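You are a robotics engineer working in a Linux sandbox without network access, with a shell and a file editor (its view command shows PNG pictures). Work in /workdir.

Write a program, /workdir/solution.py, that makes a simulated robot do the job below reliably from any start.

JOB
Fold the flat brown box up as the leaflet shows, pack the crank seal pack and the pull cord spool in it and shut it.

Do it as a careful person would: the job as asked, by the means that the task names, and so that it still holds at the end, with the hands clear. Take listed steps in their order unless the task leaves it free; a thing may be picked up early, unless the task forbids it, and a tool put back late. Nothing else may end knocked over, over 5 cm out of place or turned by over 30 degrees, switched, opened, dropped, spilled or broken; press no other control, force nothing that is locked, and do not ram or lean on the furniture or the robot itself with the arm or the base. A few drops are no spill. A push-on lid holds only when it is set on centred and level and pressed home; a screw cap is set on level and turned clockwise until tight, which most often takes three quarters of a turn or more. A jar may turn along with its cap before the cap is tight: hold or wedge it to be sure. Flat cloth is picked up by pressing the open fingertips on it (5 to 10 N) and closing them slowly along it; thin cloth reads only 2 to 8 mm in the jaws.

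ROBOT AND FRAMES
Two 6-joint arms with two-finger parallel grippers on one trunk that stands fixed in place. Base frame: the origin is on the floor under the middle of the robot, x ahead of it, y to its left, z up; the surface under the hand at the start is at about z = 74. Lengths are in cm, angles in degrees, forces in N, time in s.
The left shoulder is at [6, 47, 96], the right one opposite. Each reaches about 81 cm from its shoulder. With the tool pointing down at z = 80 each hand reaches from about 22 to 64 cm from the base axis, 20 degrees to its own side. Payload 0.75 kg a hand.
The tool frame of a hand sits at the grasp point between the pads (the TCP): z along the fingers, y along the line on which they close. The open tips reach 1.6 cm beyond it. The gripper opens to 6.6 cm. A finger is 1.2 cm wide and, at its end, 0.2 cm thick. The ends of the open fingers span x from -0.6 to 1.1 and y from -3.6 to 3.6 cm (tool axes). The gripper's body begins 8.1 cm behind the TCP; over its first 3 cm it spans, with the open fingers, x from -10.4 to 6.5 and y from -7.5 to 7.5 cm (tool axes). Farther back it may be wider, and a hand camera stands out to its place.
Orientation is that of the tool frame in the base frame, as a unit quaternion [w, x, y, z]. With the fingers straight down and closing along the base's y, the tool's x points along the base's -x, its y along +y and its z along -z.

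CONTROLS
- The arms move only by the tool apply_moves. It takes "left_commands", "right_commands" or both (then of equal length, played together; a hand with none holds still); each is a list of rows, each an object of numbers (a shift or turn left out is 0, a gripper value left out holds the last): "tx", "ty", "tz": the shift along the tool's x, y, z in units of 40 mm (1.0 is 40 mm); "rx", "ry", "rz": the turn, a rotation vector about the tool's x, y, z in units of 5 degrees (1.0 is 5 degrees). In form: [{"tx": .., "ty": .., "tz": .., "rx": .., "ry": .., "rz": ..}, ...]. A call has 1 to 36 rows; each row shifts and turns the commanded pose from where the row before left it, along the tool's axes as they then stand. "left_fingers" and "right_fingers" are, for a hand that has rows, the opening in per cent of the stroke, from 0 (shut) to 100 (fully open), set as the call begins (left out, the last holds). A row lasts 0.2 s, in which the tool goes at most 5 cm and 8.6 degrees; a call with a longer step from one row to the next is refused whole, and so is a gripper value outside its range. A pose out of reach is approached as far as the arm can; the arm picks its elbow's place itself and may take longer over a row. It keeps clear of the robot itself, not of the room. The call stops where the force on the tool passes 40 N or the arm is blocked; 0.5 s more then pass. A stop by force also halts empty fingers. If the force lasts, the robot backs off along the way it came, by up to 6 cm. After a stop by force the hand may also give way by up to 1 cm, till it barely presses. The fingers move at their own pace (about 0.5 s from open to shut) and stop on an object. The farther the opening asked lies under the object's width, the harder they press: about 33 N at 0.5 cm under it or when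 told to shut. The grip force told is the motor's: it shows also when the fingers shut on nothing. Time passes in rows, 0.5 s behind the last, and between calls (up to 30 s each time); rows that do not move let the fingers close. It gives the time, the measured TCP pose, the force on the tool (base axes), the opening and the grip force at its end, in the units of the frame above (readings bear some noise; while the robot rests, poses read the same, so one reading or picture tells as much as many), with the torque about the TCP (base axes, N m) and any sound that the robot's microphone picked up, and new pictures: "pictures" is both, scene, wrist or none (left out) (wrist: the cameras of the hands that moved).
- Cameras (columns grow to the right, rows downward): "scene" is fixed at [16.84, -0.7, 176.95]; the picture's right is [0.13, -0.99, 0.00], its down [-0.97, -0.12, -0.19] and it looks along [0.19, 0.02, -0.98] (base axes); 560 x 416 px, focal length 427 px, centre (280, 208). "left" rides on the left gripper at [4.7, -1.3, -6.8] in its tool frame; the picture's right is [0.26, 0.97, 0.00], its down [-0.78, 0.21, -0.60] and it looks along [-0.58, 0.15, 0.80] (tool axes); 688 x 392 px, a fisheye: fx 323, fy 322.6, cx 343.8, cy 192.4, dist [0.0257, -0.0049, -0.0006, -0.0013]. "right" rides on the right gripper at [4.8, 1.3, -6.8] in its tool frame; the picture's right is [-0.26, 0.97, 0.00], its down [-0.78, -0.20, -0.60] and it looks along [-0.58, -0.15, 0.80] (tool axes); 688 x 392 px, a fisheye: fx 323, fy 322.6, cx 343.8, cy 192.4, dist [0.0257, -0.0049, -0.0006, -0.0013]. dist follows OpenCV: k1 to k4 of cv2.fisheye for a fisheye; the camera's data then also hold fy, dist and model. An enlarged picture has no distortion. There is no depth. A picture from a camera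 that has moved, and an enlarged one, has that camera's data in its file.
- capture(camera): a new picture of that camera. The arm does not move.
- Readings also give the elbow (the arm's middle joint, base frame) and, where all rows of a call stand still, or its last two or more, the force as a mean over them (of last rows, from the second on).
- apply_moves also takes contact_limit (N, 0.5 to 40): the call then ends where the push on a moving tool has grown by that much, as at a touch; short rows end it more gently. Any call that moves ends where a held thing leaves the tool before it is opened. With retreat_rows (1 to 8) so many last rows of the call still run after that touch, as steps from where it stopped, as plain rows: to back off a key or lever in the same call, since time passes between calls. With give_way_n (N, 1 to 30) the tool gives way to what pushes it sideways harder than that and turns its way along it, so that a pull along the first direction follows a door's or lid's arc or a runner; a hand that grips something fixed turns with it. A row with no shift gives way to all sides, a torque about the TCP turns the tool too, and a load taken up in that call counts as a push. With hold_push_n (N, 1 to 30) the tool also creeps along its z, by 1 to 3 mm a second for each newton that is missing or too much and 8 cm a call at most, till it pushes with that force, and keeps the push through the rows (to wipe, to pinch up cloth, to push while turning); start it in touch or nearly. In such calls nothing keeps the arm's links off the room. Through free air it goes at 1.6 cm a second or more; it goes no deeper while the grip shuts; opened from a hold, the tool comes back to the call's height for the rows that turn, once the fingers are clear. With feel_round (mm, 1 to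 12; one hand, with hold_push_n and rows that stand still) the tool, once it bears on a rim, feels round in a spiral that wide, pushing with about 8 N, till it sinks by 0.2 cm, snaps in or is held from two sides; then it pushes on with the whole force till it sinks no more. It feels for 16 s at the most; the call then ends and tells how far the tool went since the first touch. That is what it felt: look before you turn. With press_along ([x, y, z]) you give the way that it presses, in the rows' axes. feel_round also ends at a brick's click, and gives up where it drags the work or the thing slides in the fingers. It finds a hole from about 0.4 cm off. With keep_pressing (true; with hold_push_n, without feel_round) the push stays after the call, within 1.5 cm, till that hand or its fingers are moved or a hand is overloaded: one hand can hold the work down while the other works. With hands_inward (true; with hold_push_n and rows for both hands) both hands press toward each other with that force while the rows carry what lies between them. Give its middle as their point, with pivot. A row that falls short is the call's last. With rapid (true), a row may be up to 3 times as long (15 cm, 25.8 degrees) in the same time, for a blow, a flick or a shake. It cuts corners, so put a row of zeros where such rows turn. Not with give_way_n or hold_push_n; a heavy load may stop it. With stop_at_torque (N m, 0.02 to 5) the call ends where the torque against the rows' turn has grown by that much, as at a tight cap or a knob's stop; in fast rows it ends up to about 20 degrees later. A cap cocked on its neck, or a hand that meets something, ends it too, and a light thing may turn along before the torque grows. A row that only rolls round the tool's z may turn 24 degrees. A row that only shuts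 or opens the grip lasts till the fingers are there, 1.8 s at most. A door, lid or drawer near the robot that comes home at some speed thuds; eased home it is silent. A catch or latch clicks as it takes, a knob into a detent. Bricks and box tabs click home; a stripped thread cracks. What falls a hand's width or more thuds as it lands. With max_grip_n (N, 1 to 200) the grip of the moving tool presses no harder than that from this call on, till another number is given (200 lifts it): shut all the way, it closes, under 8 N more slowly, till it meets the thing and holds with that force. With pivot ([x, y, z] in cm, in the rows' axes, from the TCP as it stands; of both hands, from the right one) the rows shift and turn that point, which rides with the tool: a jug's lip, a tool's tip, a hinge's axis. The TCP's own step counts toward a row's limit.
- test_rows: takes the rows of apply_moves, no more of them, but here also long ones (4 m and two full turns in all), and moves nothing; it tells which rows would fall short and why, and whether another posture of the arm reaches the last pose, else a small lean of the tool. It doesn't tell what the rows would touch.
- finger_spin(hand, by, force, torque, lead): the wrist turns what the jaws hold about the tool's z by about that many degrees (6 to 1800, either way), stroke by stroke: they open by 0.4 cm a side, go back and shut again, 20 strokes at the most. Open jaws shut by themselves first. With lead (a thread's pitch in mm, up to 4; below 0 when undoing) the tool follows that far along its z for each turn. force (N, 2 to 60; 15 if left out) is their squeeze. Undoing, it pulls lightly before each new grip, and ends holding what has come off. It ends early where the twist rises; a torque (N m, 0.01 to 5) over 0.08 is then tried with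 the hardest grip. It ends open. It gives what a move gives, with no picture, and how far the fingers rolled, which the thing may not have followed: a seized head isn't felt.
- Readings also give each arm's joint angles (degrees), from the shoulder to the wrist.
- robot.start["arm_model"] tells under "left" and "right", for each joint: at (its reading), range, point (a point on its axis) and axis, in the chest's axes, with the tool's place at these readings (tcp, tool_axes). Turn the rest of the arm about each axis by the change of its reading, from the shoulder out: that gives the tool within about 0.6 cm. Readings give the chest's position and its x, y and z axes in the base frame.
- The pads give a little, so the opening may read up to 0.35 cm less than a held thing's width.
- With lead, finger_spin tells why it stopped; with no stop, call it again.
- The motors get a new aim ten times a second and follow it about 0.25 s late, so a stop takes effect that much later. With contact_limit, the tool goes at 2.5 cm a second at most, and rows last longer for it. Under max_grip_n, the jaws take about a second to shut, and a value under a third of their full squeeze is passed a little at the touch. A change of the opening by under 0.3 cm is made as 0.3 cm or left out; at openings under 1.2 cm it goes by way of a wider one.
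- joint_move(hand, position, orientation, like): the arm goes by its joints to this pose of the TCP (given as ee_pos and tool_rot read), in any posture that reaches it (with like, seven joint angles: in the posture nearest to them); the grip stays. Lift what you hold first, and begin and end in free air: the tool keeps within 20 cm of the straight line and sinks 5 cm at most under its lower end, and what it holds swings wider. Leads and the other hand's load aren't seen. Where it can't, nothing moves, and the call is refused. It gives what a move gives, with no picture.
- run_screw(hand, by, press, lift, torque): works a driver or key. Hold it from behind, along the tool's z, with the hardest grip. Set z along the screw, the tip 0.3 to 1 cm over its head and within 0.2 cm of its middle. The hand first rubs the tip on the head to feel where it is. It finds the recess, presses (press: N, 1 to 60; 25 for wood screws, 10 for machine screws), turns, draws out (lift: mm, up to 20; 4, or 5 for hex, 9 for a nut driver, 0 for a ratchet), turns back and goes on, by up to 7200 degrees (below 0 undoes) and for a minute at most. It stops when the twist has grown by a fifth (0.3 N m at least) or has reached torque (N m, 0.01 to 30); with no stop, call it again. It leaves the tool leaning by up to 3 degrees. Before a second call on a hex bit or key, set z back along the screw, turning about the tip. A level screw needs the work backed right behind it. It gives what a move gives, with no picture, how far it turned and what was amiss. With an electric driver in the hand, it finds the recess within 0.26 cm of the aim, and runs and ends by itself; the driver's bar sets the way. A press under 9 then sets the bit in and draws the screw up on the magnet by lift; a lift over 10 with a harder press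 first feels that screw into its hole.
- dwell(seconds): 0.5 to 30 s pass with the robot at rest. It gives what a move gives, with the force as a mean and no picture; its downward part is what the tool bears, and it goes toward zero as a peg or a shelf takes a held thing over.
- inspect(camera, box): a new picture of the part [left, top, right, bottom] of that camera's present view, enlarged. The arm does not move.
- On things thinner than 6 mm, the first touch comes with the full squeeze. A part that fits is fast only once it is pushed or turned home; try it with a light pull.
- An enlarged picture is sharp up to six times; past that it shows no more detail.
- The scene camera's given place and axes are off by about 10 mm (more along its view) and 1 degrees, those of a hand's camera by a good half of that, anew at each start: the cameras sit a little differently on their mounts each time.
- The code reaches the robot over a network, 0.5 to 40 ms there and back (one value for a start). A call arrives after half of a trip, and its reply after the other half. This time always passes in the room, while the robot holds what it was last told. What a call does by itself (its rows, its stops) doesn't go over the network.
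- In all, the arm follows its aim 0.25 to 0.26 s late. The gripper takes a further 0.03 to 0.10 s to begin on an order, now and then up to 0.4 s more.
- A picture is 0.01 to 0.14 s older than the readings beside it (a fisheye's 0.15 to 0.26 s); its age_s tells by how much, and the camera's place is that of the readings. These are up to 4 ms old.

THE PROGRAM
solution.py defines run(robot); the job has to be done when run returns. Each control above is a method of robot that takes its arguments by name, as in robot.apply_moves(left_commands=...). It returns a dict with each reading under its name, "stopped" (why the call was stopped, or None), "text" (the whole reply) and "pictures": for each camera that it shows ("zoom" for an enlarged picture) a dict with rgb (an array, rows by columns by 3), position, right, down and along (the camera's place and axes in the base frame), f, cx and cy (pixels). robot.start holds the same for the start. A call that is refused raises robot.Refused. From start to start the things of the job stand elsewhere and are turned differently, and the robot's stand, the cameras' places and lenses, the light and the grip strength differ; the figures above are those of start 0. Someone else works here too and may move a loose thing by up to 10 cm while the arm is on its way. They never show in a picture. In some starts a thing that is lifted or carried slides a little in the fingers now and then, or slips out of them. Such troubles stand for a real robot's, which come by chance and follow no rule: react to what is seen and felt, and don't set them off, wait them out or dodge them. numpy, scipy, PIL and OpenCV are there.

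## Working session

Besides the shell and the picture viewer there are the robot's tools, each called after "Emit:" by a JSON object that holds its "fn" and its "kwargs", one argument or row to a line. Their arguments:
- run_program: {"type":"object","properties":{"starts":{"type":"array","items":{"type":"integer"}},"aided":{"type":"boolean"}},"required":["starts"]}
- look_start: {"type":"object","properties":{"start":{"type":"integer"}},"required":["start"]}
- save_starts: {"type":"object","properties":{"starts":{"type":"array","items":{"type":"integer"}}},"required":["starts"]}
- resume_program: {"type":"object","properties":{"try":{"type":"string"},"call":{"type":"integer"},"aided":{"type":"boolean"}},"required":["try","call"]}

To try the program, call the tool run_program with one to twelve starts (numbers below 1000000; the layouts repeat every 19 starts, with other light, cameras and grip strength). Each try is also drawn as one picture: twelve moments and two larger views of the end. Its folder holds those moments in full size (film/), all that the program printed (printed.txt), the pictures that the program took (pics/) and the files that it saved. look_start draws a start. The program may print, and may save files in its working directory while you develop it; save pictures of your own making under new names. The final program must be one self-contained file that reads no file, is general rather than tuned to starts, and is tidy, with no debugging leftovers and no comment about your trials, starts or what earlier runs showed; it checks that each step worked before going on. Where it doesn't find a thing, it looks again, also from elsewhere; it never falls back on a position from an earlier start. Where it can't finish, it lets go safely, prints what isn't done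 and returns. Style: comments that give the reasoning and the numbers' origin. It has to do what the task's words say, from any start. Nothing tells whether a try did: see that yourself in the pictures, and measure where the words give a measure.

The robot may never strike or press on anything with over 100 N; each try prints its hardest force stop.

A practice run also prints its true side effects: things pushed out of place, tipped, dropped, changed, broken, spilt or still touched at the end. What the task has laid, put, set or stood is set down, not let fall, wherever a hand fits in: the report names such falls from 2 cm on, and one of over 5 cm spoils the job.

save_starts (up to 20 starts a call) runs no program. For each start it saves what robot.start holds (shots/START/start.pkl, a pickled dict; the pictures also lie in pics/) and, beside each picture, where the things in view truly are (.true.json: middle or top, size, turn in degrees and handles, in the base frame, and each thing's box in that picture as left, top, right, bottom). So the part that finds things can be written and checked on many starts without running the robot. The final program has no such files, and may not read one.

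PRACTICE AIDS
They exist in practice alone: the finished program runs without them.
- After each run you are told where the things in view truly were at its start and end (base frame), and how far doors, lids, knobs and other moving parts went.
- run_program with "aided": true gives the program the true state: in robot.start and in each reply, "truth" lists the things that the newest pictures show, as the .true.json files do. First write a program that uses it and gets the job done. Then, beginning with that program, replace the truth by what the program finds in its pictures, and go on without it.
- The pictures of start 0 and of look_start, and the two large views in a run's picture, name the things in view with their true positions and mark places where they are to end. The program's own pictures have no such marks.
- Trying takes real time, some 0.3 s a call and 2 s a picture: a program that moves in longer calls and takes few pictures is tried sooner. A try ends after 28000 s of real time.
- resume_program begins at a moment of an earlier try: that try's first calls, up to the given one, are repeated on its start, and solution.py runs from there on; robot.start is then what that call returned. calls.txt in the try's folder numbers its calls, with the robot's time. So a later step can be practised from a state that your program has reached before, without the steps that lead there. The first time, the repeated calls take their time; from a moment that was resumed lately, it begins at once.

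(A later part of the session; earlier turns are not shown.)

```bash
cd /workdir && cat dev/mk.sh; cat dev/dry.py | head -80
```

```text
# usage: mk.sh "args of dev.main"   -> dev solution.py working on a frozen copy of src
n=$(date +%H%M%S); mkdir -p /workdir/frozen; rm -rf /workdir/frozen/$n; cp -r /workdir/src /workdir/frozen/$n
cat > /workdir/solution.py <<F
import sys
sys.path.insert(0,'/workdir/frozen/$n')
import dev
def run(robot): dev.main(robot,$1)
F
"""dry run: perfect arms, no pictures.  dry.py [-v] [-p seed] layouts..."""
import sys,builtins,os,pickle,traceback
sys.path[:0]=['/workdir/src','/workdir/dev']
import dev,lay,l_job
from l_job import *
L=pickle.load(open('/workdir/dev/layouts0.pkl','rb'))
L[14]['table']=outline_planes(vec((18,-40),(75,-40),(75,60),(18,60)))
args=sys.argv[1:]; V='-v' in args; args=[a for a in args if a!='-v']
class RB:
    class Refused(Exception): pass
    def __init__(s,i): s.start=lay.start(i); s.n=0; s.t=0; s.k={}
    def apply_moves(s,**k):
        s.n+=1; s.k=k; s.t+=.5+.2*len(k.get('left_commands') or k['right_commands']); return {'time_s':s.t,'text':'','stopped':None}
def take(self,reply):
    self.reply=reply
    for h,a in self.arms.items():
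        a.q=a.goal.copy(); a.read_pose=a.fk(a.q)
        if h+'_fingers' in self.robot.k: a.opening=self.robot.k[h+'_fingers']*.066
Rig.take=take; Arm.learn_lag=lambda *a:None
real=Rig.perform
def perform(self,act,place):
    a=copy.copy(act); a.legs=[(s,p,o,{k:v for k,v in op.items() if k!='grip'}) for s,p,o,op in act.legs]; real(self,a,place)
    if any(op.get('max_grip_n')==13 for *_,op in act.legs): self.clicks+=2
Rig.perform=perform
def views(self,*c): self.robot.t+=.5; self.robot.pics+=len(c); return list(c)
RB.pics=0; Rig.views=views
def recognise(self,views,r=None):
    self.scene.cov=np.diag(np.minimum(np.diag(self.scene.cov),.01 if len(views)<2 or not '-m' in FL else 4)); return True
Eyes.recognise=recognise; Eyes.spot=lambda self,name,views: self.room.things[name]
FL=[a for a in args if a=='-m']; args=[a for a in args if a!='-m']
def tracer(rig,paths):
    n=len(next(iter(paths.values()))); w=[99,99,99]
    for i in range(0,n,2):
        B={h:arm_balls(a,paths[h][i][0] if h in paths else a.goal,a.opening) for h,a in rig.arms.items()}
        w[0]=min(w[0],ball_gaps(B['left'],B['right']).min())
        for h in paths:
            b=B[h]; w[1]=min(w[1],(rig.room.fixed_gaps(b[:,:3])-b[:,3]).min()); w[2]=min(w[2],(b[:,2]-b[:,3])[b[:,3]>0].min()-TABLE)
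    if w[0]<.7 or w[1]<.1 or w[2]<.5: out.append('  TIGHT %s hands %.1f fixed %.1f table %.1f %s'%(job.todo[0].name if job.todo else '',*w,list(paths)))
builtins.trace=tracer
def log(*a):
    if a[0] in('SLIDE','CARRY','TROUBLE') or V: out.append('  '+' '.join(map(str,a))[:200])
builtins.log=log; builtins.checkpoint=lambda j: V and out.append('STEP '+j.todo[0].name)
for a in args:
    i,*seed=map(int,a.split(':')); l=copy.deepcopy(L[i]); out=[]; t=time.process_time()
    job=Job(RB(i)); r=job.room; r.table,r.leaflet,r.things=l['table'],l['leaflet'],l['things']; job.scene.state[PLACE]=l['place']
    if seed:
        rng=np.random.default_rng(seed[0]*100+i)
        for _ in range(999):
            P=l['place']+np.r_[rng.uniform(-7,7,2),rng.uniform(-15,15)]; T={n:p+np.r_[rng.uniform(-7,7,2),rng.uniform(-60,60)] for n,p in l['things'].items()}; r.things=T
            m,lo=job.planner.card_margins(job.scene.angles,P[None])
            if m[0]>0 and lo.min()>-.5 and all(outside_by(r.table,p)<-5 and r.leaflet_gaps(vec(*p[:2],74))>6 and p[0]>24 for p in T.values()) and apart(*T.values(),1e9)>9: break
        job.scene.state[PLACE]=P
    print('==',a,job.scene.place,list(r.things.values()))
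    Eyes.survey=lambda self: self.rig.clear_away()
    try: job.begin(); job.work(); job.rig.clear_away()
    except Exception as e: out.append('FAIL '+(repr(e) if isinstance(e,Trouble) else traceback.format_exc()))
    print('\n'.join(out)); print('   left',len(job.todo),'calls',job.rig.robot.n,'t %.0f pics %d cpu %.0f'%(job.rig.robot.t,job.rig.robot.pics,time.process_time()-t),flush=True)
```

```bash
cd /workdir && cat src/g_acts.py src/h_steps.py
```

```text
from f_rig import *  #dev


# ---------------------------------------------------------------- the folds
#
# A crease springs back to about 0.62 * (its greatest angle) - 4 degrees, once that angle has
# been held for 3.5 s (17 rows). So whatever has to stay square by itself is bent to some 155.
# The table is slippery: one hand presses the box down while the other works on it.

def mark(s):
    return "+" if s > 0 else "-"


def pad_corner(R, outward):
    """The lowest point on the pad of that open finger which lies toward `outward` (tool frame)."""
    return TIP + (-0.49 * np.sign(round(R[2, 0], 1)), OPEN / 2 * np.sign(R[:, 1] @ outward), 0)


class Swing:
    """Stations for one open finger's pad that follows a panel round a crease on the table."""

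    def __init__(self, R, hinge, outward):
        self.R, self.hinge, self.outward = R, vec(*hinge, 0), vec(*outward, 0)
        self.pad = pad_corner(R, self.outward)

    def at(self, out, up, push=(0, 0, 0)):
        return station(self.hinge + out * self.outward + up * UP, self.R, push, self.pad)

    def arc(self, angle, radius, inward=0.0, onward=0.0, sink=0.0):
        c, s = cosd(angle), sind(angle)
        push = (-inward * c - onward * s) * self.outward + (onward * c - inward * s) * UP
        return self.at(radius * c, radius * s - sink, push)


@functools.lru_cache(None)
def hold(hand, point, leans, force, opening=0.0):
    """Press on the flat card. Open jaws, with their two tips, also keep it from turning."""
    def at(z, push=0):
        return station((*point, z), attitude(*leans), (0, 0, -push))
    return Act(hand, at(9), opening).then(2, at(1.5), free=True).then(0.5, at(CARD), at(CARD, force))


def pry(hand, swing, radius, height, end, force):
    """Lift a panel by its free edge, which is `height` above the table.

    No finger fits under flat card. So a pad that leans like a ramp is pressed against the edge,
    hard enough for friction to carry it, and goes up the arc with it. The tip is held down while
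    that push builds up, or it would ride over the edge.
    """
    begin = np.degrees(np.arcsin(np.clip(height / radius, 0, 1)))
    sink, down = min(height, 1.8), height < 0.5
    out, low = radius * cosd(begin) + 0.4, radius * sind(begin) - sink

    def lifted(a, share=1.0):
        return swing.arc(a, radius, share * force * np.interp(a, (15, 70), (1, 0.4)), share * min(0.18 * (a - begin), 3.5), sink)

    act = Act(hand, swing.at(radius + 0.8, 9), OPEN).then(2, swing.at(out, low + 1.2), free=True)
    act.then(0.4, swing.at(out, low, -2 * down * UP)).then(0.4, swing.arc(begin, radius, force, -7 * down, sink))
    act.then(0.4, *map(lifted, np.linspace(begin, end, 5)), wait=8)
    act.then(0.6, lifted(0.7 * end, 0.5), swing.arc(0.5 * end, radius + 0.2, sink=sink), swing.at(radius + 0.9, 2))
    return act.then(2, swing.at(radius + 0.9, 9), free=True)


def side_swing(hand, s, lean, roll):
    # Leaning 11 degrees keeps the idle finger off the card.
    own = SIDE[hand]
    return Swing(attitude(-11 * s, -lean * own, roll * own), (HALF_U * s, 2 * own), (s, 0))


def lift_side(hand, swing, angle):
    """Two strokes bring a side to about 30 degrees, from where a finger gets behind it."""
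    return pry(hand, swing, 5.77, 5.77 * sind(max(angle, 0)), 30 if angle < 7 else 66, 14)


def fold_side(hand, swing, angle):
    """Push a side over to 154 degrees. Its ears then lie on the walls and resist, hence 10 N."""
    out, low = 5.77 * cosd(angle) + 0.35, min(5.77 * sind(angle) - 1.5, 4)

    def over(a, push):
        return swing.arc(a - 3.5, 4.55, onward=push)

    act = Act(hand, swing.at(out + 0.8, 9), OPEN).then(1.5, swing.at(out + 0.8, low), free=True)
    act.then(0.5, swing.at(out, low), *(swing.arc(a, 5.77, 2, min(0.15 * (a - angle), 4), 1.4) for a in np.arange(angle + 8, 92, 13)))
    act.then(0.6, over(105, 4), over(120, 4.5), over(135, 6), over(146, 9), over(154, 10.5), wait=32)
    return act.then(0.9, over(135, 2), over(120, 2), over(100, 2), swing.at(2.85, 4.7), swing.at(2.85, 9))


def on_card(angles, panel, point, fingers, flip, **changes):
    """A station with the fingertips at a point of a panel, pointing as given in its frame."""
    p, R = fold({**angles, **changes})[panel]
    return station(p + R @ vec(point), R @ axes(fingers, (0, 0, flip)))


# One card between the pads reads 0.2, nothing 0.0.
ONE_CARD = (0.08, 0.45)


def bend(hand, grip, angle, most, rest, wide):
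    """Take a panel by its faces and turn it about its crease; grip(angle, back) gives the stations.

    Pushing won't do here: the crease that the panel hangs from is softer than its own.
    """
    act = Act(hand, grip(angle, 6), wide).then(1.5, grip(angle, 0), free=True)
    act.then(1, opening=0, wait=3, grip=ONE_CARD)
    act.then(0.7, *(grip(a, 0) for a in np.linspace(angle, most, 10)[1:]), wait=17, grip=ONE_CARD)
    act.then(0.7, *(grip(a, 0) for a in np.linspace(most, rest, 5)[1:]))
    return act.then(1, opening=2.6, wait=2).then(1.5, grip(rest, 6))


def fold_ear(hand, angles, s, t, flip):
    side, ear = "side" + mark(s), ("back ear" if t > 0 else "front ear") + mark(s)

    def grip(angle, back):
        return on_card(angles, ear, (s * (12.4 + 0.85 * back), t * 11.2, 0), (-s, 0, 0), flip, **{ear: angle, side: 87})

    # Folding the side has bent the ear backward; the open jaws gather in 20 degrees of that.
    return bend(hand, grip, max(angles[ear], min(angles[ear] + 20, 2)), 156, 88, 6)


def turn_wing(angles, s, tilt, flip):
    """A wing can be turned to 120 degrees in the grip; then the hand would meet the flap."""
    wing, fingers = "wing" + mark(s), vec(-s * sind(tilt), -cosd(tilt), 0)

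    def grip(angle, back):
        return on_card(angles, wing, vec(s * 12.2, 24, 0) - 1.2 * back * fingers, fingers, flip, **{wing: angle})

    return bend("left", grip, angles[wing], 120, 68, 4)


def pinch_wing(angles, s, tilt, flip):
    """Squeeze wing and lid together, 4.1 cm from their crease, to 166 degrees.

    That leaves the wing at about 94; under 87 it would jam on the side's top as the lid shuts.
    """
    lid = fold(angles)["lid"]

    def half(angle):
        return (180 - angle) / 2

    def width(angle):
        return 2 * (4.1 * sind(half(angle)) + CARD / 2 * cosd(half(angle)))

    def at(angle, back=0.0, v=23.3):
        c, n = cosd(half(angle)), sind(half(angle))
        middle = vec(-s * c, 0, n)
        R = axes(vec(0, -cosd(tilt), 0) + middle * sind(tilt), flip * vec(s * n, 0, c))
        corner = TIP + (0.49 * np.sign(R[:, 0] @ middle), 0, 0)
        point = vec(s * LID_HALF, v, 0) + middle * (4.1 * c - CARD / 2 * n - back)
        return station(lid[0] + lid[1] @ point, lid[1] @ R, contact=corner)

    first = 90 if angles["wing" + mark(s)] < 78 else 100
    act = Act("left", at(first, 4, 28), OPEN).then(1.2, at(first, 4), at(first, 1), free=True).then(0.6, at(first))
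    for angle in np.linspace(first, 166, 5)[1:]:
        act.then(0.8, at(angle), opening=width(angle), wait=1 if angle < 166 else 26, sliding=True)
    return act.then(1, at(110), opening=OPEN).then(1.5, at(100, 3), at(100, 4, 29))


def turn_flap(angles, tilt, flip):
    """The flap is left at under 60 degrees, so that it presses on the front wall from inside."""
    fingers = vec(sind(tilt), -cosd(tilt), 0)

    def grip(angle, back):
        return on_card(angles, "flap", vec(0, 32, 0) - back * fingers, fingers, flip, flap=angle)

    return bend("left", grip, angles["flap"], 105, 59, 4)


def raise_wall(hand, swing, length, radius, push):
    """Slip a finger under the lifted end of the front wall or the lid, `length` from the crease, and stand it up."""
    act = Act(hand, swing.at(length + 1.5, 7), OPEN).then(1.5, swing.at(length + 1.2, 2.5), free=True)
    act.then(0.5, swing.at(length + 1, 0.55), swing.at(length - 0.9, 0.55))
    rise = ((75 / radius, length - 1.5), (150 / radius + 3, (length + radius) / 2 - 0.8), (30, radius))
    act.then(0.9, *(swing.arc(a, r, onward=push) for a, r in rise))
    act.then(0.4 + radius / 20, *(swing.arc(a, radius, onward=push) for a in (45, 60, 75, 90, 98)), wait=15)
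    return act.then(1.7, *(swing.arc(a, radius) for a in (78, 60, 42)), swing.arc(32, length + 2))


def roll_front(angles):
    """Roll the front wall over the ears and snap its tabs into their slots.

    One finger leads the inner wall round while the other, outside, keeps the front wall upright.
    """
    def on_inner(turn, radius):
        top = vec(-HALF_V + 0.68 * sind(turn / 2), 6.07 + 0.68 * cosd(turn / 2))
        return top + radius * vec(sind(turn), cosd(turn)) + CARD / 2 * vec(-cosd(turn), sind(turn))

    def pad(point, tilt, opening=OPEN, turn=0.0, push=0.0):
        return station((0, *point), attitude(0, tilt, 0), push * vec(0, cosd(turn), -sind(turn)), TIP + (0, opening / 2, 0))

    def behind(angle, radius=10.3):
        return pad((-HALF_V - 0.5 - radius * cosd(angle), radius * sind(angle)), 35)

    def astride(z, push=0):
        return station((0, -7.33, z), attitude(0, 0, 0), (0, 0, -push))

    first = min(angles["front"], 60)
    act = Act("right", behind(first - 8, 15), OPEN).then(1.5, behind(first - 8))
    act.then(0.7, *map(behind, np.linspace(first, 88, 5)),
             *(pad(on_inner(turn, 4.6), 35 - turn / 18, OPEN, turn, 4) for turn in range(15, 91, 15)), wait=2)
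    for turn, radius, tilt in ((110, 4.6, 20), (128, 4.6, 8), (146, 4.6, 0), (162, 4.4, -2)):
        point = on_inner(turn, radius)
        opening = (point[0] + 8.1) / cosd(tilt)
        act.then(0.5, pad(point, tilt, opening, turn, 3), opening=opening, wait=1)
    # The tabs drag on the bottom and lock unless the pinch also lifts them a little. Then a
    # light grip slides down and takes the inner wall along till they click.
    act.then(0.12, astride(2.1), astride(2.7), opening=0, wait=3).then(0.5, opening=0, wait=4, max_grip_n=13)
    for z, push in ((2.5, 5), (2.3, 10), (2.1, 14), (1.8, 16)):
        act.then(0.3, astride(z, push), wait=1)
    return act.then(1, relax=True, wait=3).then(1, opening=3, wait=3, max_grip_n=200).then(1.5, astride(9))


def shut_lid(angles, lean, roll):
    """Shut the lid with the wings inside the sides and the flap inside the front wall.

    The open left hand takes the back wall and the lid like a V-block. The right first keeps the
    box from sliding away, then tucks the flap in, and at last presses the lid home.
    `gape` is the lid's angle above level.
    """
    def left(point, push=(0, 0)):
        return station((0, *point), attitude(0, -lean, 0), (0, *push), TIP - (0, OPEN / 2 + 0.13, 0))

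    def right(point, push=0):
        return station((0, *point), attitude(0, 50, roll), (0, push, 0))

    def press(z, push=0):
        return station((0, -5.5, z), attitude(0, 25, roll), (0, 0, -push))

    def under(angle, radius):
        return left(vec(HALF_V, CARD / 2) + radius * vec(cosd(angle), sind(angle)) + CARD / 2 * vec(sind(angle), -cosd(angle)))

    def along(gape, distance, above=CARD / 2):
        return distance * vec(-cosd(gape), sind(gape)) + above * vec(sind(gape), cosd(gape))

    hinge = vec(HALF_V, 5.94)

    def on_lid(gape, distance, push=6):
        return left(hinge + along(gape, distance), along(gape, 0, -push))

    def on_flap(gape, flap, off=0.25):
        return hinge + along(gape, LID_LENGTH, 0) + along(gape - flap, 3.2, off)

    def steady(gape):
        return on_lid(gape, 4.3 / cosd(gape))

    first, flap = angles["back"] + 0.7 * angles["lid"], angles["flap"]
    act = Act("left", under(first - 14, 27), OPEN, helper=(right((-11, 7)), 0.0))
    act.then(1.2, under(first - 14, 24), under(first - 12, 18), other=[right((-8, 4.3))], free=True)
    act.then(1.2, *(under(a, r) for a, r in ((first, 18), (max(first, 55), 17), (70, 14.5), (82, 12), (90, 10.7))))
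    act.then(0.4, *(on_lid(gape, 4.9) for gape in (75, 60, 50, 40, 34, 30)))
    act.then(1.5, other=[right((-12, 6)), right(on_flap(30, flap, 2) - (3, 0)), right(on_flap(30, flap, 1.5))])
    for gape, angle, push in ((30, flap, 0), (30, 75, 0), (30, 92, 3), (30, 112, 5), (25, 112, 5), (20, 110, 4), (16, 104, 3)):
        act.then(0.5, steady(gape), other=[right(on_flap(gape, angle), push)])
    act.then(1, steady(12), other=[right((-12, 9))]).then(1, other=[press(11), press(9.5)])
    act.then(0.3, steady(1), other=[press(6.05, 7)], wait=22)
    act.then(1, left((6, 10)), left((10, 16)))
    return act.then(1, other=[press(6.3), press(12)])


def grip_side(hand, angles, s, lean, flip):
    """Take a standing side by its top, to slide the box."""
    def at(u):
        return on_card(angles, "side" + mark(s), (s * u, 2 * SIDE[hand], 0), (-s * cosd(lean), -SIDE[hand] * sind(lean), 0), flip)
    return Act(hand, at(19), 3).then(1.5, at(13.4), free=True).then(1, opening=0, wait=3, grip=ONE_CARD)


def above_thing(tilt, z, spot=(0, 0, 0)):
    """The jaws across a thing's width, z above its foot; `tilt` leans the hand along its length."""
    return station((spot[0], spot[1], z + 0.5 * abs(sind(tilt))), rot_z(spot[2]) @ attitude(tilt, 0, 0))


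# The pack is 5 wide and the spool 5.2; the pads give by up to 0.35.
ONE_THING = (4.3, 5.6)
# Carrying heights of the fingertips: clear of the other thing, and of the box's walls.
CARRY_LOW, CARRY_HIGH = 3.7, 8.0


def eyeing_thing(tilt, spot=(0, 0, 0)):
    """The hand's camera looks 36 degrees ahead of the fingers, so it sees a thing whole from a little behind it."""
    back = (3.5 + 0.15 * tilt) * vec(cosd(spot[2]), sind(spot[2]), 0)
    return above_thing(tilt, CARRY_HIGH, spot - back)


def pick_up(hand, tilt, floor):
    act = Act(hand, eyeing_thing(tilt), OPEN)
    act.then(1.5, above_thing(tilt, CARRY_HIGH), above_thing(tilt, floor + 2.8), free=True)
    act.then(0.4, above_thing(tilt, floor + 0.45), free=True)
    return act.then(1, opening=0, wait=6, max_grip_n=25, grip=ONE_THING)


def set_down(hand, tilt, floor, spot=(0, 0, 0)):
    act = Act(hand, above_thing(tilt, CARRY_HIGH, spot), 5.2)
    act.then(1.2, above_thing(tilt, floor + 1.8, spot), grip=ONE_THING).then(0.4, above_thing(tilt, floor + 0.35, spot), wait=1)
    act.then(1, opening=OPEN, wait=3, max_grip_n=200)
    return act.then(1.2, above_thing(tilt, CARRY_HIGH, spot), eyeing_thing(tilt, spot))
from g_acts import *  #dev


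# ---------------------------------------------------------------- the leaflet's steps

class Step:
    """One step of the job.

    ways(angles) lists the ways to do it, the best first, as (hold or None, act). `result` has
    the angles that it should leave, first those of the creases that it works on (`worked` of
    them), which are then measured to `within` degrees. gain(angles) is how far the step has
    got; it is repeated till that reaches `wanted`, and after `tries` goes `least` will do.
    """

    def __init__(self, name, ways, result, wanted, least=None, gain=None, worked=1, within=2.5, tries=4):
        self.name, self.ways, self.result, self.within, self.tries = name, ways, result, within, tries
        self.title = "pack the " + name if name in CORNERS else name
        self.creases = list(result)[:worked]
        self.gain = gain or (lambda angles: angles[self.creases[0]])
        self.wanted, self.least = wanted, wanted if least is None else least


def side_steps(s):
    side, name = "side" + mark(s), "the far side" if s > 0 else "the near side"

    def ways(stroke):
        return lambda angles: [
            (hold(OTHER[hand], (-3.5 * s, -3 * own), leans, 22), stroke(hand, side_swing(hand, s, lean, roll), angles[side]))
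            for lean in (18, 33) for roll in (-90, 90) for hand, own in SIDE.items()
            for leans in ((3 + 7 * s, 32 * own, 0), (15, 48 * own, 90 * own))]

    # Under 86 degrees, the ears stand in the way of the front wall's roll.
    return [Step("lift " + name, ways(lift_side), {side: 32}, 25, within=4, tries=7),
            Step("fold up " + name, ways(fold_side), {side: 89, "front ear" + mark(s): -30, "back ear" + mark(s): -30},
                 86, 83, within=1, tries=3)]


def ear_step(s, t):
    def ways(angles):
        holds = {"left": [hold("left", (0, 15), (0, -25, 0), 15), hold("left", (-3 * s, 22), (10, -35, 0), 15)],
                 "right": [hold("right", (0, -15), (0, 25, 0), 15), hold("right", (-4 * s, -18), (10, 40, 90), 15)]}
        acts = [fold_ear(hand, angles, s, t, flip) for hand in HANDS for flip in (1, -1)]
        return [(holds[OTHER[act.hand]][i], act) for i in (0, 1) for act in acts]

    # Once in, an ear is card against card to the cameras: they only show that it is no longer out.
    ear = ("back ear" if t > 0 else "front ear") + mark(s)
    return Step(f"fold in the {'far' if s > 0 else 'near'} {ear[:-1]}", ways, {ear: 87, "side" + mark(s): 87}, 70, within=None)


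def edge_height(panel, v):
    return lambda angles: on_panel(angles, panel, 0, v)[2] - CARD / 2


# Once the tabs are in their slots, they hold the front wall, the front ears and the sides so.
LOCKED = {"front": 89.6, "top": 81, "inner": 98.5, "front ear+": 89.6, "front ear-": 89.6, "side+": 89.3, "side-": 89.3}


def front_steps():
    held = hold("left", (0, 4.5), (0, -40, 0), 20)
    height = edge_height("inner", -19.77)

    def lift(angles):
        # The inner wall bends at its two top creases, 6.2 cm from its edge.
        return [(held, pry("right", Swing(attitude(0, 14, 0), (0, -13.57), (0, -1)), 6.2, height(angles), 50, 12))]

    def stand(angles):
        return [(held, raise_wall("right", Swing(attitude(0, 40, 0), (0, -HALF_V), (0, -1)), 12.12, 9.5, 2.5))]

    return [Step("lift the front wall's edge", lift, {"top": 13, "inner": 3}, 1.0, gain=height, within=4, tries=7),
            Step("stand the front wall up", stand, {"front": 45, "top": 13, "inner": 3}, 33, within=4),
            Step("roll the front wall over the ears", lambda angles: [(held, roll_front(angles))],
                 LOCKED, 2, 1, gain=lambda facts: facts["clicks"], within=None)]


def back_steps():
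    holds = [hold("right", (0, -1), leans, 20) for leans in ((0, 15, 0), (15, 25, 0))]
    height = edge_height("flap", 32.67)

    def lift(angles):
        acts = [pry("left", Swing(attitude(0, -14, roll), (0, 27.17), (0, 1)), 5.5, height(angles), 45, 10.5) for roll in (0, 180)]
        return [(held, act) for act in acts for held in holds]

    def stand(angles):
        acts = [raise_wall("left", Swing(attitude(0, -35, roll), (0, HALF_V), (0, 1)), 25.02, 21.5, 1) for roll in (0, 180)]
        return [(held, act) for act in acts for held in holds]

    return [Step("lift the lid's edge", lift, {"flap": 16}, 1.0, gain=height, within=4, tries=7),
            Step("stand the back wall up", stand, {"back": 36, "flap": 17, "lid": 0}, 24, within=1.5)]


def lid_holds(v, force):
    return [hold("right", (0, v), (0, lean, roll), force, OPEN) for lean in (22, 31) for roll in (90, -90)]


def wing_steps(s):
    wing, name = "wing" + mark(s), "the far wing" if s > 0 else "the near wing"

    def ways(stroke, tilts):
        return lambda angles: [(held, act) for act in [stroke(angles, s, tilt, -1) for tilt in tilts] for held in lid_holds(1, 26)]

    return [Step("turn up " + name, ways(turn_wing, (30, 20) if s > 0 else (15, 25)), {wing: 65}, 52, within=4),
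            Step("fold in " + name, ways(pinch_wing, (14, 22)), {wing: 94.5, "back": 32}, 89.5, 86.5, within=1.5)]


def flap_step():
    def ways(angles):
        return [(held, act) for act in [turn_flap(angles, tilt, -1) for tilt in (25, 12, 35)] for held in lid_holds(-1.5, 22)]
    return Step("fold in the lid's flap", ways, {"flap": 57}, 45, within=3)


# Where the things go (u, v, turn): clear of each other, the fingers, the wings and the flap.
SPOTS_IN_BOX = {PACK: (-2.4, 0.4, 90), SPOOL: (3.9, 0.2, 0)}


def pack_step(name):
    u, v, turn = SPOTS_IN_BOX[name]
    acts = [set_down("right", tilt, CARD, (u, v, turn + flip)) for tilt in (0, 15, -15) for flip in (0, 180)]
    return Step(name, lambda angles: [(None, act) for act in acts], {}, 0)


def shut_step():
    return Step("shut the lid", lambda angles: [(None, shut_lid(angles, 48, roll)) for roll in (90, -90)],
                {"lid": 91, "back": 89, "flap": 86}, 176, 172, gain=lambda angles: angles["lid"] + angles["back"],
                worked=2, within=2, tries=3)


def all_steps():
    return [*side_steps(1), *side_steps(-1), *(ear_step(s, t) for t in (-1, 1) for s in (1, -1)),
            *front_steps(), *back_steps(), *wing_steps(1), *wing_steps(-1), flap_step(),
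            pack_step(PACK), pack_step(SPOOL), shut_step()]
```

```bash
cd /workdir && (timeout 550 python3 dev/dry.py 0 1 2 3 4 5 6 7 8 9 > /tmp/dry_a.txt 2>&1 &  timeout 550 python3 dev/dry.py 10 11 12 13 14 15 16 17 18 > /tmp/dry_b.txt 2>&1; wait); cat /tmp/dry_a.txt /tmp/dry_b.txt | cut -c1-150 | head -170
```

```text
== 0 [31.1 10.9 -3. ] [array([  32.3,  -23.6, -144. ]), array([  52.4,  -24.4, -159. ])]
  SLIDE [31.1 10.9 -3. ] -> [ 38.   4. -30.] [ 38.   4. -30.] 20 ('left', array([0.09, 1.91, 1.95])) []
  SLIDE [ 38.   4. -30.] -> [41.  6.  0.] [41.  6.  0.] 17 ('left', array([-8.76,  1.59,  6.5 ])) []
  SLIDE [41.  6.  0.] -> [39.5 -4.   0. ] [39.5 -4.   0. ] 16 ('left', array([-8.98,  1.59,  6.49])) []
  CARRY crank seal pack right 0 [ 32.3 -23.6  36. ] [37.1 -3.6 90. ]
  CARRY pull cord spool right 15 [ 52.4 -24.4   0. ] [43.4 -3.8  0. ]
   left 0 calls 240 t 595 pics 122 cpu 28
== 1 [32.  11.5  2. ] [array([ 30.2, -30.9,  -1. ]), array([ 34.4, -18.1, -73. ])]
  SLIDE [32.  11.5  2. ] -> [ 36.5   6.  -30. ] [ 36.5   6.  -30. ] 20 ('left', array([8.76, 2.98, 6.23])) []
  SLIDE [ 36.5   6.  -30. ] -> [41.  6.  0.] [41.  6.  0.] 17 ('left', array([-8.76,  1.59,  6.5 ])) ['pull cord spool']
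  CARRY pull cord spool right 0 [ 34.4 -18.1   0. ] [ 41.5 -28.5   0. ]
  SLIDE [ 36.5   6.  -30. ] -> [38.  2.  0.] [38.  2.  0.] 17 ('left', array([-8.76,  1.59,  6.5 ])) []
  CARRY crank seal pack right 0 [ 30.2 -30.9 179. ] [35.6  2.4 90. ]
  CARRY pull cord spool right -30 [ 41.5 -28.5 180. ] [ 41.9   2.2 180. ]
   left 0 calls 239 t 599 pics 121 cpu 38
== 2 [44.1 25.6 21. ] [array([28.1, -4.4, 32. ]), array([52.5, -3.3, 89. ])]
  CARRY crank seal pack right 15 [28.1 -4.4 32. ] [ 59. -21.  60.]
  SLIDE [44.1 25.6 21. ] -> [36.5 14.   7.5] [36.5 14.   7.5] 22 ('left', array([0.09, 1.91, 1.95])) []
  SLIDE [36.5 14.   7.5] -> [39.5 -8.  15. ] [39.5 -8.  15. ] 33 ('left', array([8.76, 2.98, 6.23])) ['pull cord spool']
  CARRY pull cord spool right -30 [ 52.5  -3.3 240. ] [ 24.  -23.5 360. ]
  SLIDE [36.5 14.   7.5] -> [ 39.5  -2.  -22.5] [ 39.5  -2.  -22.5] 29 ('left', array([0.09, 1.91, 1.95])) []
  SLIDE [ 39.5  -2.  -22.5] -> [35.   2.  -7.5] [35.   2.  -7.5] 13 ('left', array([-8.98,  1.59,  6.49])) []
  CARRY crank seal pack right -15 [ 59. -21. 240.] [ 59. -21. 240.]
  CARRY crank seal pack right -15 [ 59. -21. 240.] [ 59. -21. 240.]
  CARRY crank seal pack right -15 [ 59. -21. 240.] [ 59. -21. 240.]
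  CARRY crank seal pack right -15 [ 59. -21. 240.] [ 59. -21. 240.]
FAIL Trouble('failed to pack the crank seal pack')
   left 3 calls 248 t 613 pics 134 cpu 65
== 3 [30.8  4.  22. ] [array([ 26.7, -27.8, 113. ]), array([ 47.9, -21.7, 159. ])]
  SLIDE [30.8  4.  22. ] -> [39.5  6.  22.5] [39.5  6.  22.5] 14 ('left', array([8.76, 1.59, 6.5 ])) []
  SLIDE [39.5  6.  22.5] -> [35.  -2.   7.5] [36.29  0.29  7.5 ] 19 ('left', array([8.76, 1.59, 6.5 ])) []
  SLIDE [36.29  0.29  7.5 ] -> [35.  -2.   7.5] [36.29  0.29  7.5 ] 2 ('left', array([8.76, 1.59, 6.5 ])) []
  SLIDE [36.29  0.29  7.5 ] -> [36.5  0.   0. ] [36.5  0.   0. ] 5 ('left', array([-8.76,  1.59,  6.5 ])) []
  CARRY crank seal pack right 0 [ 26.7 -27.8 293. ] [ 34.1   0.4 270. ]
  CARRY pull cord spool right -15 [ 47.9 -21.7 180. ] [ 40.4   0.2 180. ]
   left 0 calls 234 t 577 pics 118 cpu 25
== 4 [33.   7.2  9. ] [array([ 44. , -25.8,  48. ]), array([ 31.3, -23.2,  32. ])]
  SLIDE [33.   7.2  9. ] -> [36.5 16.  22.5] [36.5 16.  22.5] 16 ('left', array([8.76, 2.41, 6.5 ])) []
  SLIDE [36.5 16.  22.5] -> [38.   4.   7.5] [38.   4.   7.5] 20 ('left', array([-8.76,  1.59,  6.5 ])) []
  SLIDE [38.   4.   7.5] -> [35.   0.  -7.5] [35.   0.  -7.5] 12 ('left', array([-8.73,  1.59,  6.5 ])) []
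  CARRY crank seal pack right 0 [ 44.  -25.8  48. ] [32.67  0.71 82.5 ]
  CARRY pull cord spool right 15 [ 31.3 -23.2   0. ] [38.89 -0.31 -7.5 ]
   left 0 calls 244 t 614 pics 124 cpu 25
== 5 [37.3 10.1 -1. ] [array([ 42.9, -27.1, 149. ]), array([ 41.2, -16.9, -87. ])]
  SLIDE [37.3 10.1 -1. ] -> [ 38.   4. -30.] [ 38.   4. -30.] 18 ('left', array([0.09, 1.91, 1.95])) []
  SLIDE [ 38.   4. -30.] -> [ 38.   8. -15.] [ 38.   8. -15.] 11 ('left', array([-8.76,  1.59,  6.5 ])) []
  SLIDE [ 38.   8. -15.] -> [35.   0.  -7.5] [35.   0.  -7.5] 14 ('left', array([-8.98,  1.59,  6.49])) []
  CARRY crank seal pack right 0 [ 42.9 -27.1 149. ] [32.67  0.71 82.5 ]
  CARRY pull cord spool right -15 [ 41.2 -16.9 180. ] [ 38.89  -0.31 172.5 ]
   left 0 calls 241 t 602 pics 122 cpu 26
== 6 [ 28.7   2.8 -16. ] [array([ 52.1, -11.7,  59. ]), array([ 45.9, -24.3,  31. ])]
  SLIDE [ 28.7   2.8 -16. ] -> [32.  8. 15.] [32.  8. 15.] 19 ('left', array([0.09, 1.91, 1.95])) []
  SLIDE [32.  8. 15.] -> [39.5 12.  15. ] [39.5 12.  15. ] 14 ('left', array([8.76, 2.41, 6.5 ])) []
  SLIDE [39.5 12.  15. ] -> [35.  0.  0.] [35.  0.  0.] 21 ('left', array([-8.76,  1.59,  6.5 ])) []
  SLIDE [35.  0.  0.] -> [41.   0.  22.5] [41.   0.  22.5] 15 ('left', array([-8.73,  1.59,  6.5 ])) []
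  SLIDE [41.   0.  22.5] -> [35.  -4.  -7.5] [35.  -4.  -7.5] 19 ('left', array([-8.73,  1.59,  6.5 ])) []
  CARRY crank seal pack right 0 [ 52.1 -11.7  59. ] [32.67 -3.29 82.5 ]
  CARRY pull cord spool right 0 [ 45.9 -24.3   0. ] [38.89 -4.31 -7.5 ]
   left 0 calls 253 t 636 pics 128 cpu 23
== 7 [39.4 12.2 11. ] [array([ 49.7, -25.6, -62. ]), array([ 38.9, -16.1, 154. ])]
  SLIDE [39.4 12.2 11. ] -> [35.  18.   7.5] [35.  18.   7.5] 12 ('left', array([8.76, 2.41, 6.5 ])) []
  SLIDE [35.  18.   7.5] -> [41.  10.   7.5] [41.  10.   7.5] 16 ('left', array([8.98, 2.41, 6.49])) []
  SLIDE [41.  10.   7.5] -> [35.   0.  -7.5] [35.   0.  -7.5] 20 ('left', array([-8.98,  1.59,  6.49])) []
  CARRY crank seal pack right 0 [ 49.7 -25.6 118. ] [32.67  0.71 82.5 ]
  CARRY pull cord spool right -15 [ 38.9 -16.1 180. ] [ 38.89  -0.31 172.5 ]
   left 0 calls 239 t 594 pics 122 cpu 22
== 8 [ 28.1   8.7 -37. ] [array([ 34.2, -18.2, -53. ]), array([ 47.6, -17.6, 134. ])]
  SLIDE [ 28.1   8.7 -37. ] -> [42.5  6.   7.5] [42.5  6.   7.5] 31 ('left', array([0.09, 1.91, 1.95])) ['crank seal pack']
  CARRY crank seal pack right 0 [ 34.2 -18.2 -53. ] [ 34. -31. -60.]
  SLIDE [ 28.1   8.7 -37. ] -> [42.5  6.   7.5] [42.5  6.   7.5] 31 ('left', array([0.09, 1.91, 1.95])) []
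  SLIDE [42.5  6.   7.5] -> [33.5  0.   7.5] [33.5  0.   7.5] 17 ('left', array([-8.76,  1.59,  6.5 ])) ['pull cord spool']
  CARRY pull cord spool right 0 [ 47.6 -17.6   0. ] [ 51.5 -23.5   0. ]
  SLIDE [42.5  6.   7.5] -> [35.   0.   7.5] [35.   0.   7.5] 15 ('left', array([-8.76,  1.59,  6.5 ])) []
  SLIDE [35.   0.   7.5] -> [38. -2.  0.] [38. -2.  0.] 8 ('left', array([-8.98,  1.59,  6.49])) []
  CARRY crank seal pack right 0 [ 34. -31. 120.] [35.6 -1.6 90. ]
  CARRY pull cord spool right -15 [ 51.5 -23.5 180. ] [ 41.9  -1.8 180. ]
   left 0 calls 255 t 640 pics 130 cpu 47
== 9 [ 34.   -1.9 -17. ] [array([ 52. , -24.9,  -6. ]), array([ 25.4, -29.8, -65. ])]
  SLIDE [ 34.   -1.9 -17. ] -> [ 39.5   2.  -22.5] [ 39.5   2.  -22.5] 11 ('right', array([ 8.76, -2.22,  6.54])) []
  SLIDE [ 39.5   2.  -22.5] -> [35.   2.  -7.5] [35.   2.  -7.5] 11 ('left', array([-8.98,  1.59,  6.49])) []
  CARRY crank seal pack right 0 [ 52.  -24.9  -6. ] [32.67  2.71 82.5 ]
  CARRY pull cord spool right -15 [ 25.4 -29.8  60. ] [ 38.89   1.69 172.5 ]
   left 0 calls 226 t 554 pics 114 cpu 24
== 10 [ 47.7   7.9 -23. ] [array([ 43.1, -22.4, 102. ]), array([ 54.1, -19.8, 163. ])]
  SLIDE [ 47.7   7.9 -23. ] -> [ 41.    4.  -37.5] [ 41.    4.  -37.5] 15 ('left', array([0.09, 1.91, 1.95])) []
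  SLIDE [ 41.    4.  -37.5] -> [39.5  8.  -7.5] [39.5  8.  -7.5] 17 ('left', array([-8.98,  1.59,  6.49])) []
  SLIDE [39.5  8.  -7.5] -> [39.5 -4.   0. ] [39.5 -4.   0. ] 19 ('left', array([-8.98,  1.59,  6.49])) []
  CARRY crank seal pack right 0 [ 43.1 -22.4 102. ] [37.1 -3.6 90. ]
  CARRY pull cord spool right 15 [ 54.1 -19.8   0. ] [43.4 -3.8  0. ]
   left 0 calls 237 t 598 pics 120 cpu 26
== 11 [35.   1.1 30. ] [array([  30.7,  -30.8, -128. ]), array([  56.2,  -28.8, -178. ])]
  SLIDE [35.   1.1 30. ] -> [39.5 -8.  15. ] [38.09 -5.16 15.  ] 20 ('left', array([0.13, 2.  , 1.95])) []
  SLIDE [38.09 -5.16 15.  ] -> [39.5 -8.  15. ] [38.09 -5.16 15.  ] 2 ('left', array([0.13, 2.  , 1.95])) []
  SLIDE [38.09 -5.16 15.  ] -> [42.5 -8.   7.5] [41.4  -7.29 15.  ] 7 ('left', array([8.76, 2.98, 6.23])) []
  SLIDE [41.4  -7.29 15.  ] -> [35.   2.  -7.5] [35.   2.  -7.5] 21 ('right', array([-8.98, -1.59,  6.49])) []
  CARRY crank seal pack right 0 [ 30.7 -30.8  52. ] [32.67  2.71 82.5 ]
  CARRY pull cord spool right -15 [ 56.2 -28.8 180. ] [ 38.89   1.69 172.5 ]
   left 0 calls 237 t 592 pics 120 cpu 28
== 12 [38.   4.9 31. ] [array([ 41., -20., -10.]), array([ 46.1, -29.5, -60. ])]
  CARRY crank seal pack right 0 [ 41. -20. -10.] [ 34.  -33.5   0. ]
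  SLIDE [38.   4.9 31. ] -> [35.  -2.   7.5] [35.  -2.   7.5] 17 ('left', array([-8.76,  1.59,  6.5 ])) []
  SLIDE [35.  -2.   7.5] -> [35.   0.  -7.5] [35.   0.  -7.5] 9 ('left', array([-8.98,  1.59,  6.49])) []
  CARRY crank seal pack right 0 [ 34.  -33.5   0. ] [32.67  0.71 82.5 ]
  CARRY pull cord spool right -15 [ 46.1 -29.5 180. ] [ 38.89  -0.31 172.5 ]
   left 0 calls 239 t 594 pics 121 cpu 44
== 13 [42.2  2.8 15. ] [array([  49.2,  -23.1, -154. ]), array([ 30.8, -18.2, -35. ])]
  SLIDE [42.2  2.8 15. ] -> [35. 16. 15.] [35. 16. 15.] 23 ('left', array([-8.76,  1.59,  6.5 ])) []
  SLIDE [35. 16. 15.] -> [41.  6.  0.] [41.  6.  0.] 20 ('left', array([-8.76,  1.59,  6.5 ])) []
  SLIDE [41.  6.  0.] -> [35.   0.  -7.5] [35.   0.  -7.5] 14 ('left', array([-8.98,  1.59,  6.49])) []
  CARRY crank seal pack right 0 [ 49.2 -23.1  26. ] [32.67  0.71 82.5 ]
  CARRY pull cord spool right 15 [ 30.8 -18.2   0. ] [38.89 -0.31 -7.5 ]
   left 0 calls 246 t 620 pics 124 cpu 30
== 14 [26.8 15.3  3. ] [array([ 44.5, -11.4,  90. ]), array([ 51. ,   2.1, 105. ])]
Trouble: the pull cord spool is in the way and cannot be moved aside
Trouble: the pull cord spool is in the way and cannot be moved aside
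Trouble: the pull cord spool is in the way and cannot be moved aside
Trouble: the pull cord spool is in the way and cannot be moved aside
  CARRY crank seal pack right 0 [ 44.5 -11.4  90. ] [ 59. -31. 120.]
  SLIDE [26.8 15.3  3. ] -> [32.  16.   7.5] [32.  16.   7.5] 9 ('left', array([0.09, 1.91, 1.95])) []
  SLIDE [32.  16.   7.5] -> [39.5 -8.  15. ] [39.5 -8.  15. ] 38 ('left', array([8.76, 2.98, 6.23])) []
  SLIDE [39.5 -8.  15. ] -> [36.5  4.   0. ] [36.5  4.   0. ] 21 ('right', array([-8.98, -2.41,  6.49])) []
  SLIDE [36.5  4.   0. ] -> [39.5 -4.  15. ] [39.5 -4.  15. ] 16 ('right', array([-8.73, -2.41,  6.5 ])) []
  SLIDE [39.5 -4.  15. ] -> [36.5 -4.  -7.5] [36.5 -4.  -7.5] 13 ('right', array([-8.73, -1.59,  6.5 ])) []
  CARRY crank seal pack right 0 [ 59. -31. 120.] [34.17 -3.29 82.5 ]
  TROUBLE the pull cord spool is in the way and cannot be moved aside
  TROUBLE the pull cord spool is in the way and cannot be moved aside
  TROUBLE the pull cord spool is in the way and cannot be moved aside
  TROUBLE the pull cord spool is in the way and cannot be moved aside
FAIL Trouble('failed to pack the pull cord spool')
   left 2 calls 231 t 565 pics 125 cpu 45
== 15 [42.8 15.9 21. ] [array([ 39.6, -17.5, -28. ]), array([ 53. , -13.1, 128. ])]
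  SLIDE [42.8 15.9 21. ] -> [41.   8.  22.5] [41.   8.  22.5] 13 ('left', array([0.09, 1.91, 1.95])) []
  SLIDE [41.   8.  22.5] -> [36.5 18.  22.5] [36.5 18.  22.5] 17 ('left', array([8.76, 2.41, 6.5 ])) []
  SLIDE [36.5 18.  22.5] -> [35.  10.   7.5] [35.  10.   7.5] 15 ('left', array([8.98, 2.41, 6.49])) []
  SLIDE [35.  10.   7.5] -> [38. 14.  0.] [38. 14.  0.] 9 ('left', array([8.98, 2.41, 6.49])) []
  SLIDE [38. 14.  0.] -> [35.   0.  -7.5] [35.   0.  -7.5] 22 ('left', array([-8.98,  1.59,  6.49])) []
  CARRY crank seal pack right 0 [ 39.6 -17.5 152. ] [32.67  0.71 82.5 ]
  CARRY pull cord spool right -15 [ 53.  -13.1 180. ] [ 38.89  -0.31 172.5 ]
   left 0 calls 256 t 625 pics 132 cpu 26
== 16 [36.3  8.7 24. ] [array([ 26.2, -19.9,  95. ]), array([ 31.7, -31.3, -26. ])]
  SLIDE [36.3  8.7 24. ] -> [36.5 18.  22.5] [36.5 18.  22.5] 15 ('left', array([8.76, 2.41, 6.5 ])) []
  SLIDE [36.5 18.  22.5] -> [39.5  2.  15. ] [39.5  2.  15. ] 25 ('left', array([-8.76,  1.59,  6.5 ])) []
  SLIDE [39.5  2.  15. ] -> [36.5 -4.  -7.5] [36.5 -4.  -7.5] 16 ('left', array([-8.73,  1.59,  6.5 ])) []
  CARRY crank seal pack right 0 [ 26.2 -19.9 275. ] [ 34.17  -3.29 262.5 ]
  CARRY pull cord spool right 0 [ 31.7 -31.3 180. ] [ 40.39  -4.31 172.5 ]
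   left 0 calls 246 t 619 pics 124 cpu 20
== 17 [37.  15.9 20. ] [array([ 30.3, -18.8,  41. ]), array([ 44.1, -12.3, -17. ])]
  SLIDE [37.  15.9 20. ] -> [36.5 10.  15. ] [36.5 10.  15. ] 10 ('left', array([8.98, 2.41, 6.49])) []
  SLIDE [36.5 10.  15. ] -> [38. 12.  0.] [38. 12.  0.] 9 ('left', array([8.98, 2.41, 6.49])) []
  SLIDE [38. 12.  0.] -> [36.5  4.   0. ] [36.5  4.   0. ] 13 ('left', array([-8.98,  1.59,  6.49])) []
  SLIDE [36.5  4.   0. ] -> [ 33.5  -2.  -15. ] [ 33.5  -2.  -15. ] 19 ('left', array([-8.73,  1.59,  6.5 ])) []
  CARRY crank seal pack right 0 [ 30.3 -18.8  41. ] [31.29 -0.99 75.  ]
  CARRY pull cord spool right 0 [ 44.1 -12.3   0. ] [ 37.32  -2.82 -15.  ]
   left 0 calls 255 t 629 pics 130 cpu 22
== 18 [ 28.3  -0.2 -16. ] [array([ 28.8, -37.7,  62. ]), array([  48.5,  -20.9, -107. ])]
  SLIDE [ 28.3  -0.2 -16. ] -> [41. 10.  0.] [41. 10.  0.] 26 ('left', array([8.76, 2.41, 6.5 ])) []
  SLIDE [41. 10.  0.] -> [35.  2.  0.] [35.  2.  0.] 16 ('left', array([8.76, 2.41, 6.5 ])) []
  SLIDE [35.  2.  0.] -> [35.   0.  -7.5] [35.   0.  -7.5] 6 ('left', array([-8.73,  1.59,  6.5 ])) []
  CARRY crank seal pack right 0 [ 28.8 -37.7  62. ] [32.67  0.71 82.5 ]
  CARRY pull cord spool right -15 [ 48.5 -20.9 180. ] [ 38.89  -0.31 172.5 ]
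   left 0 calls 239 t 598 pics 120 cpu 21
```

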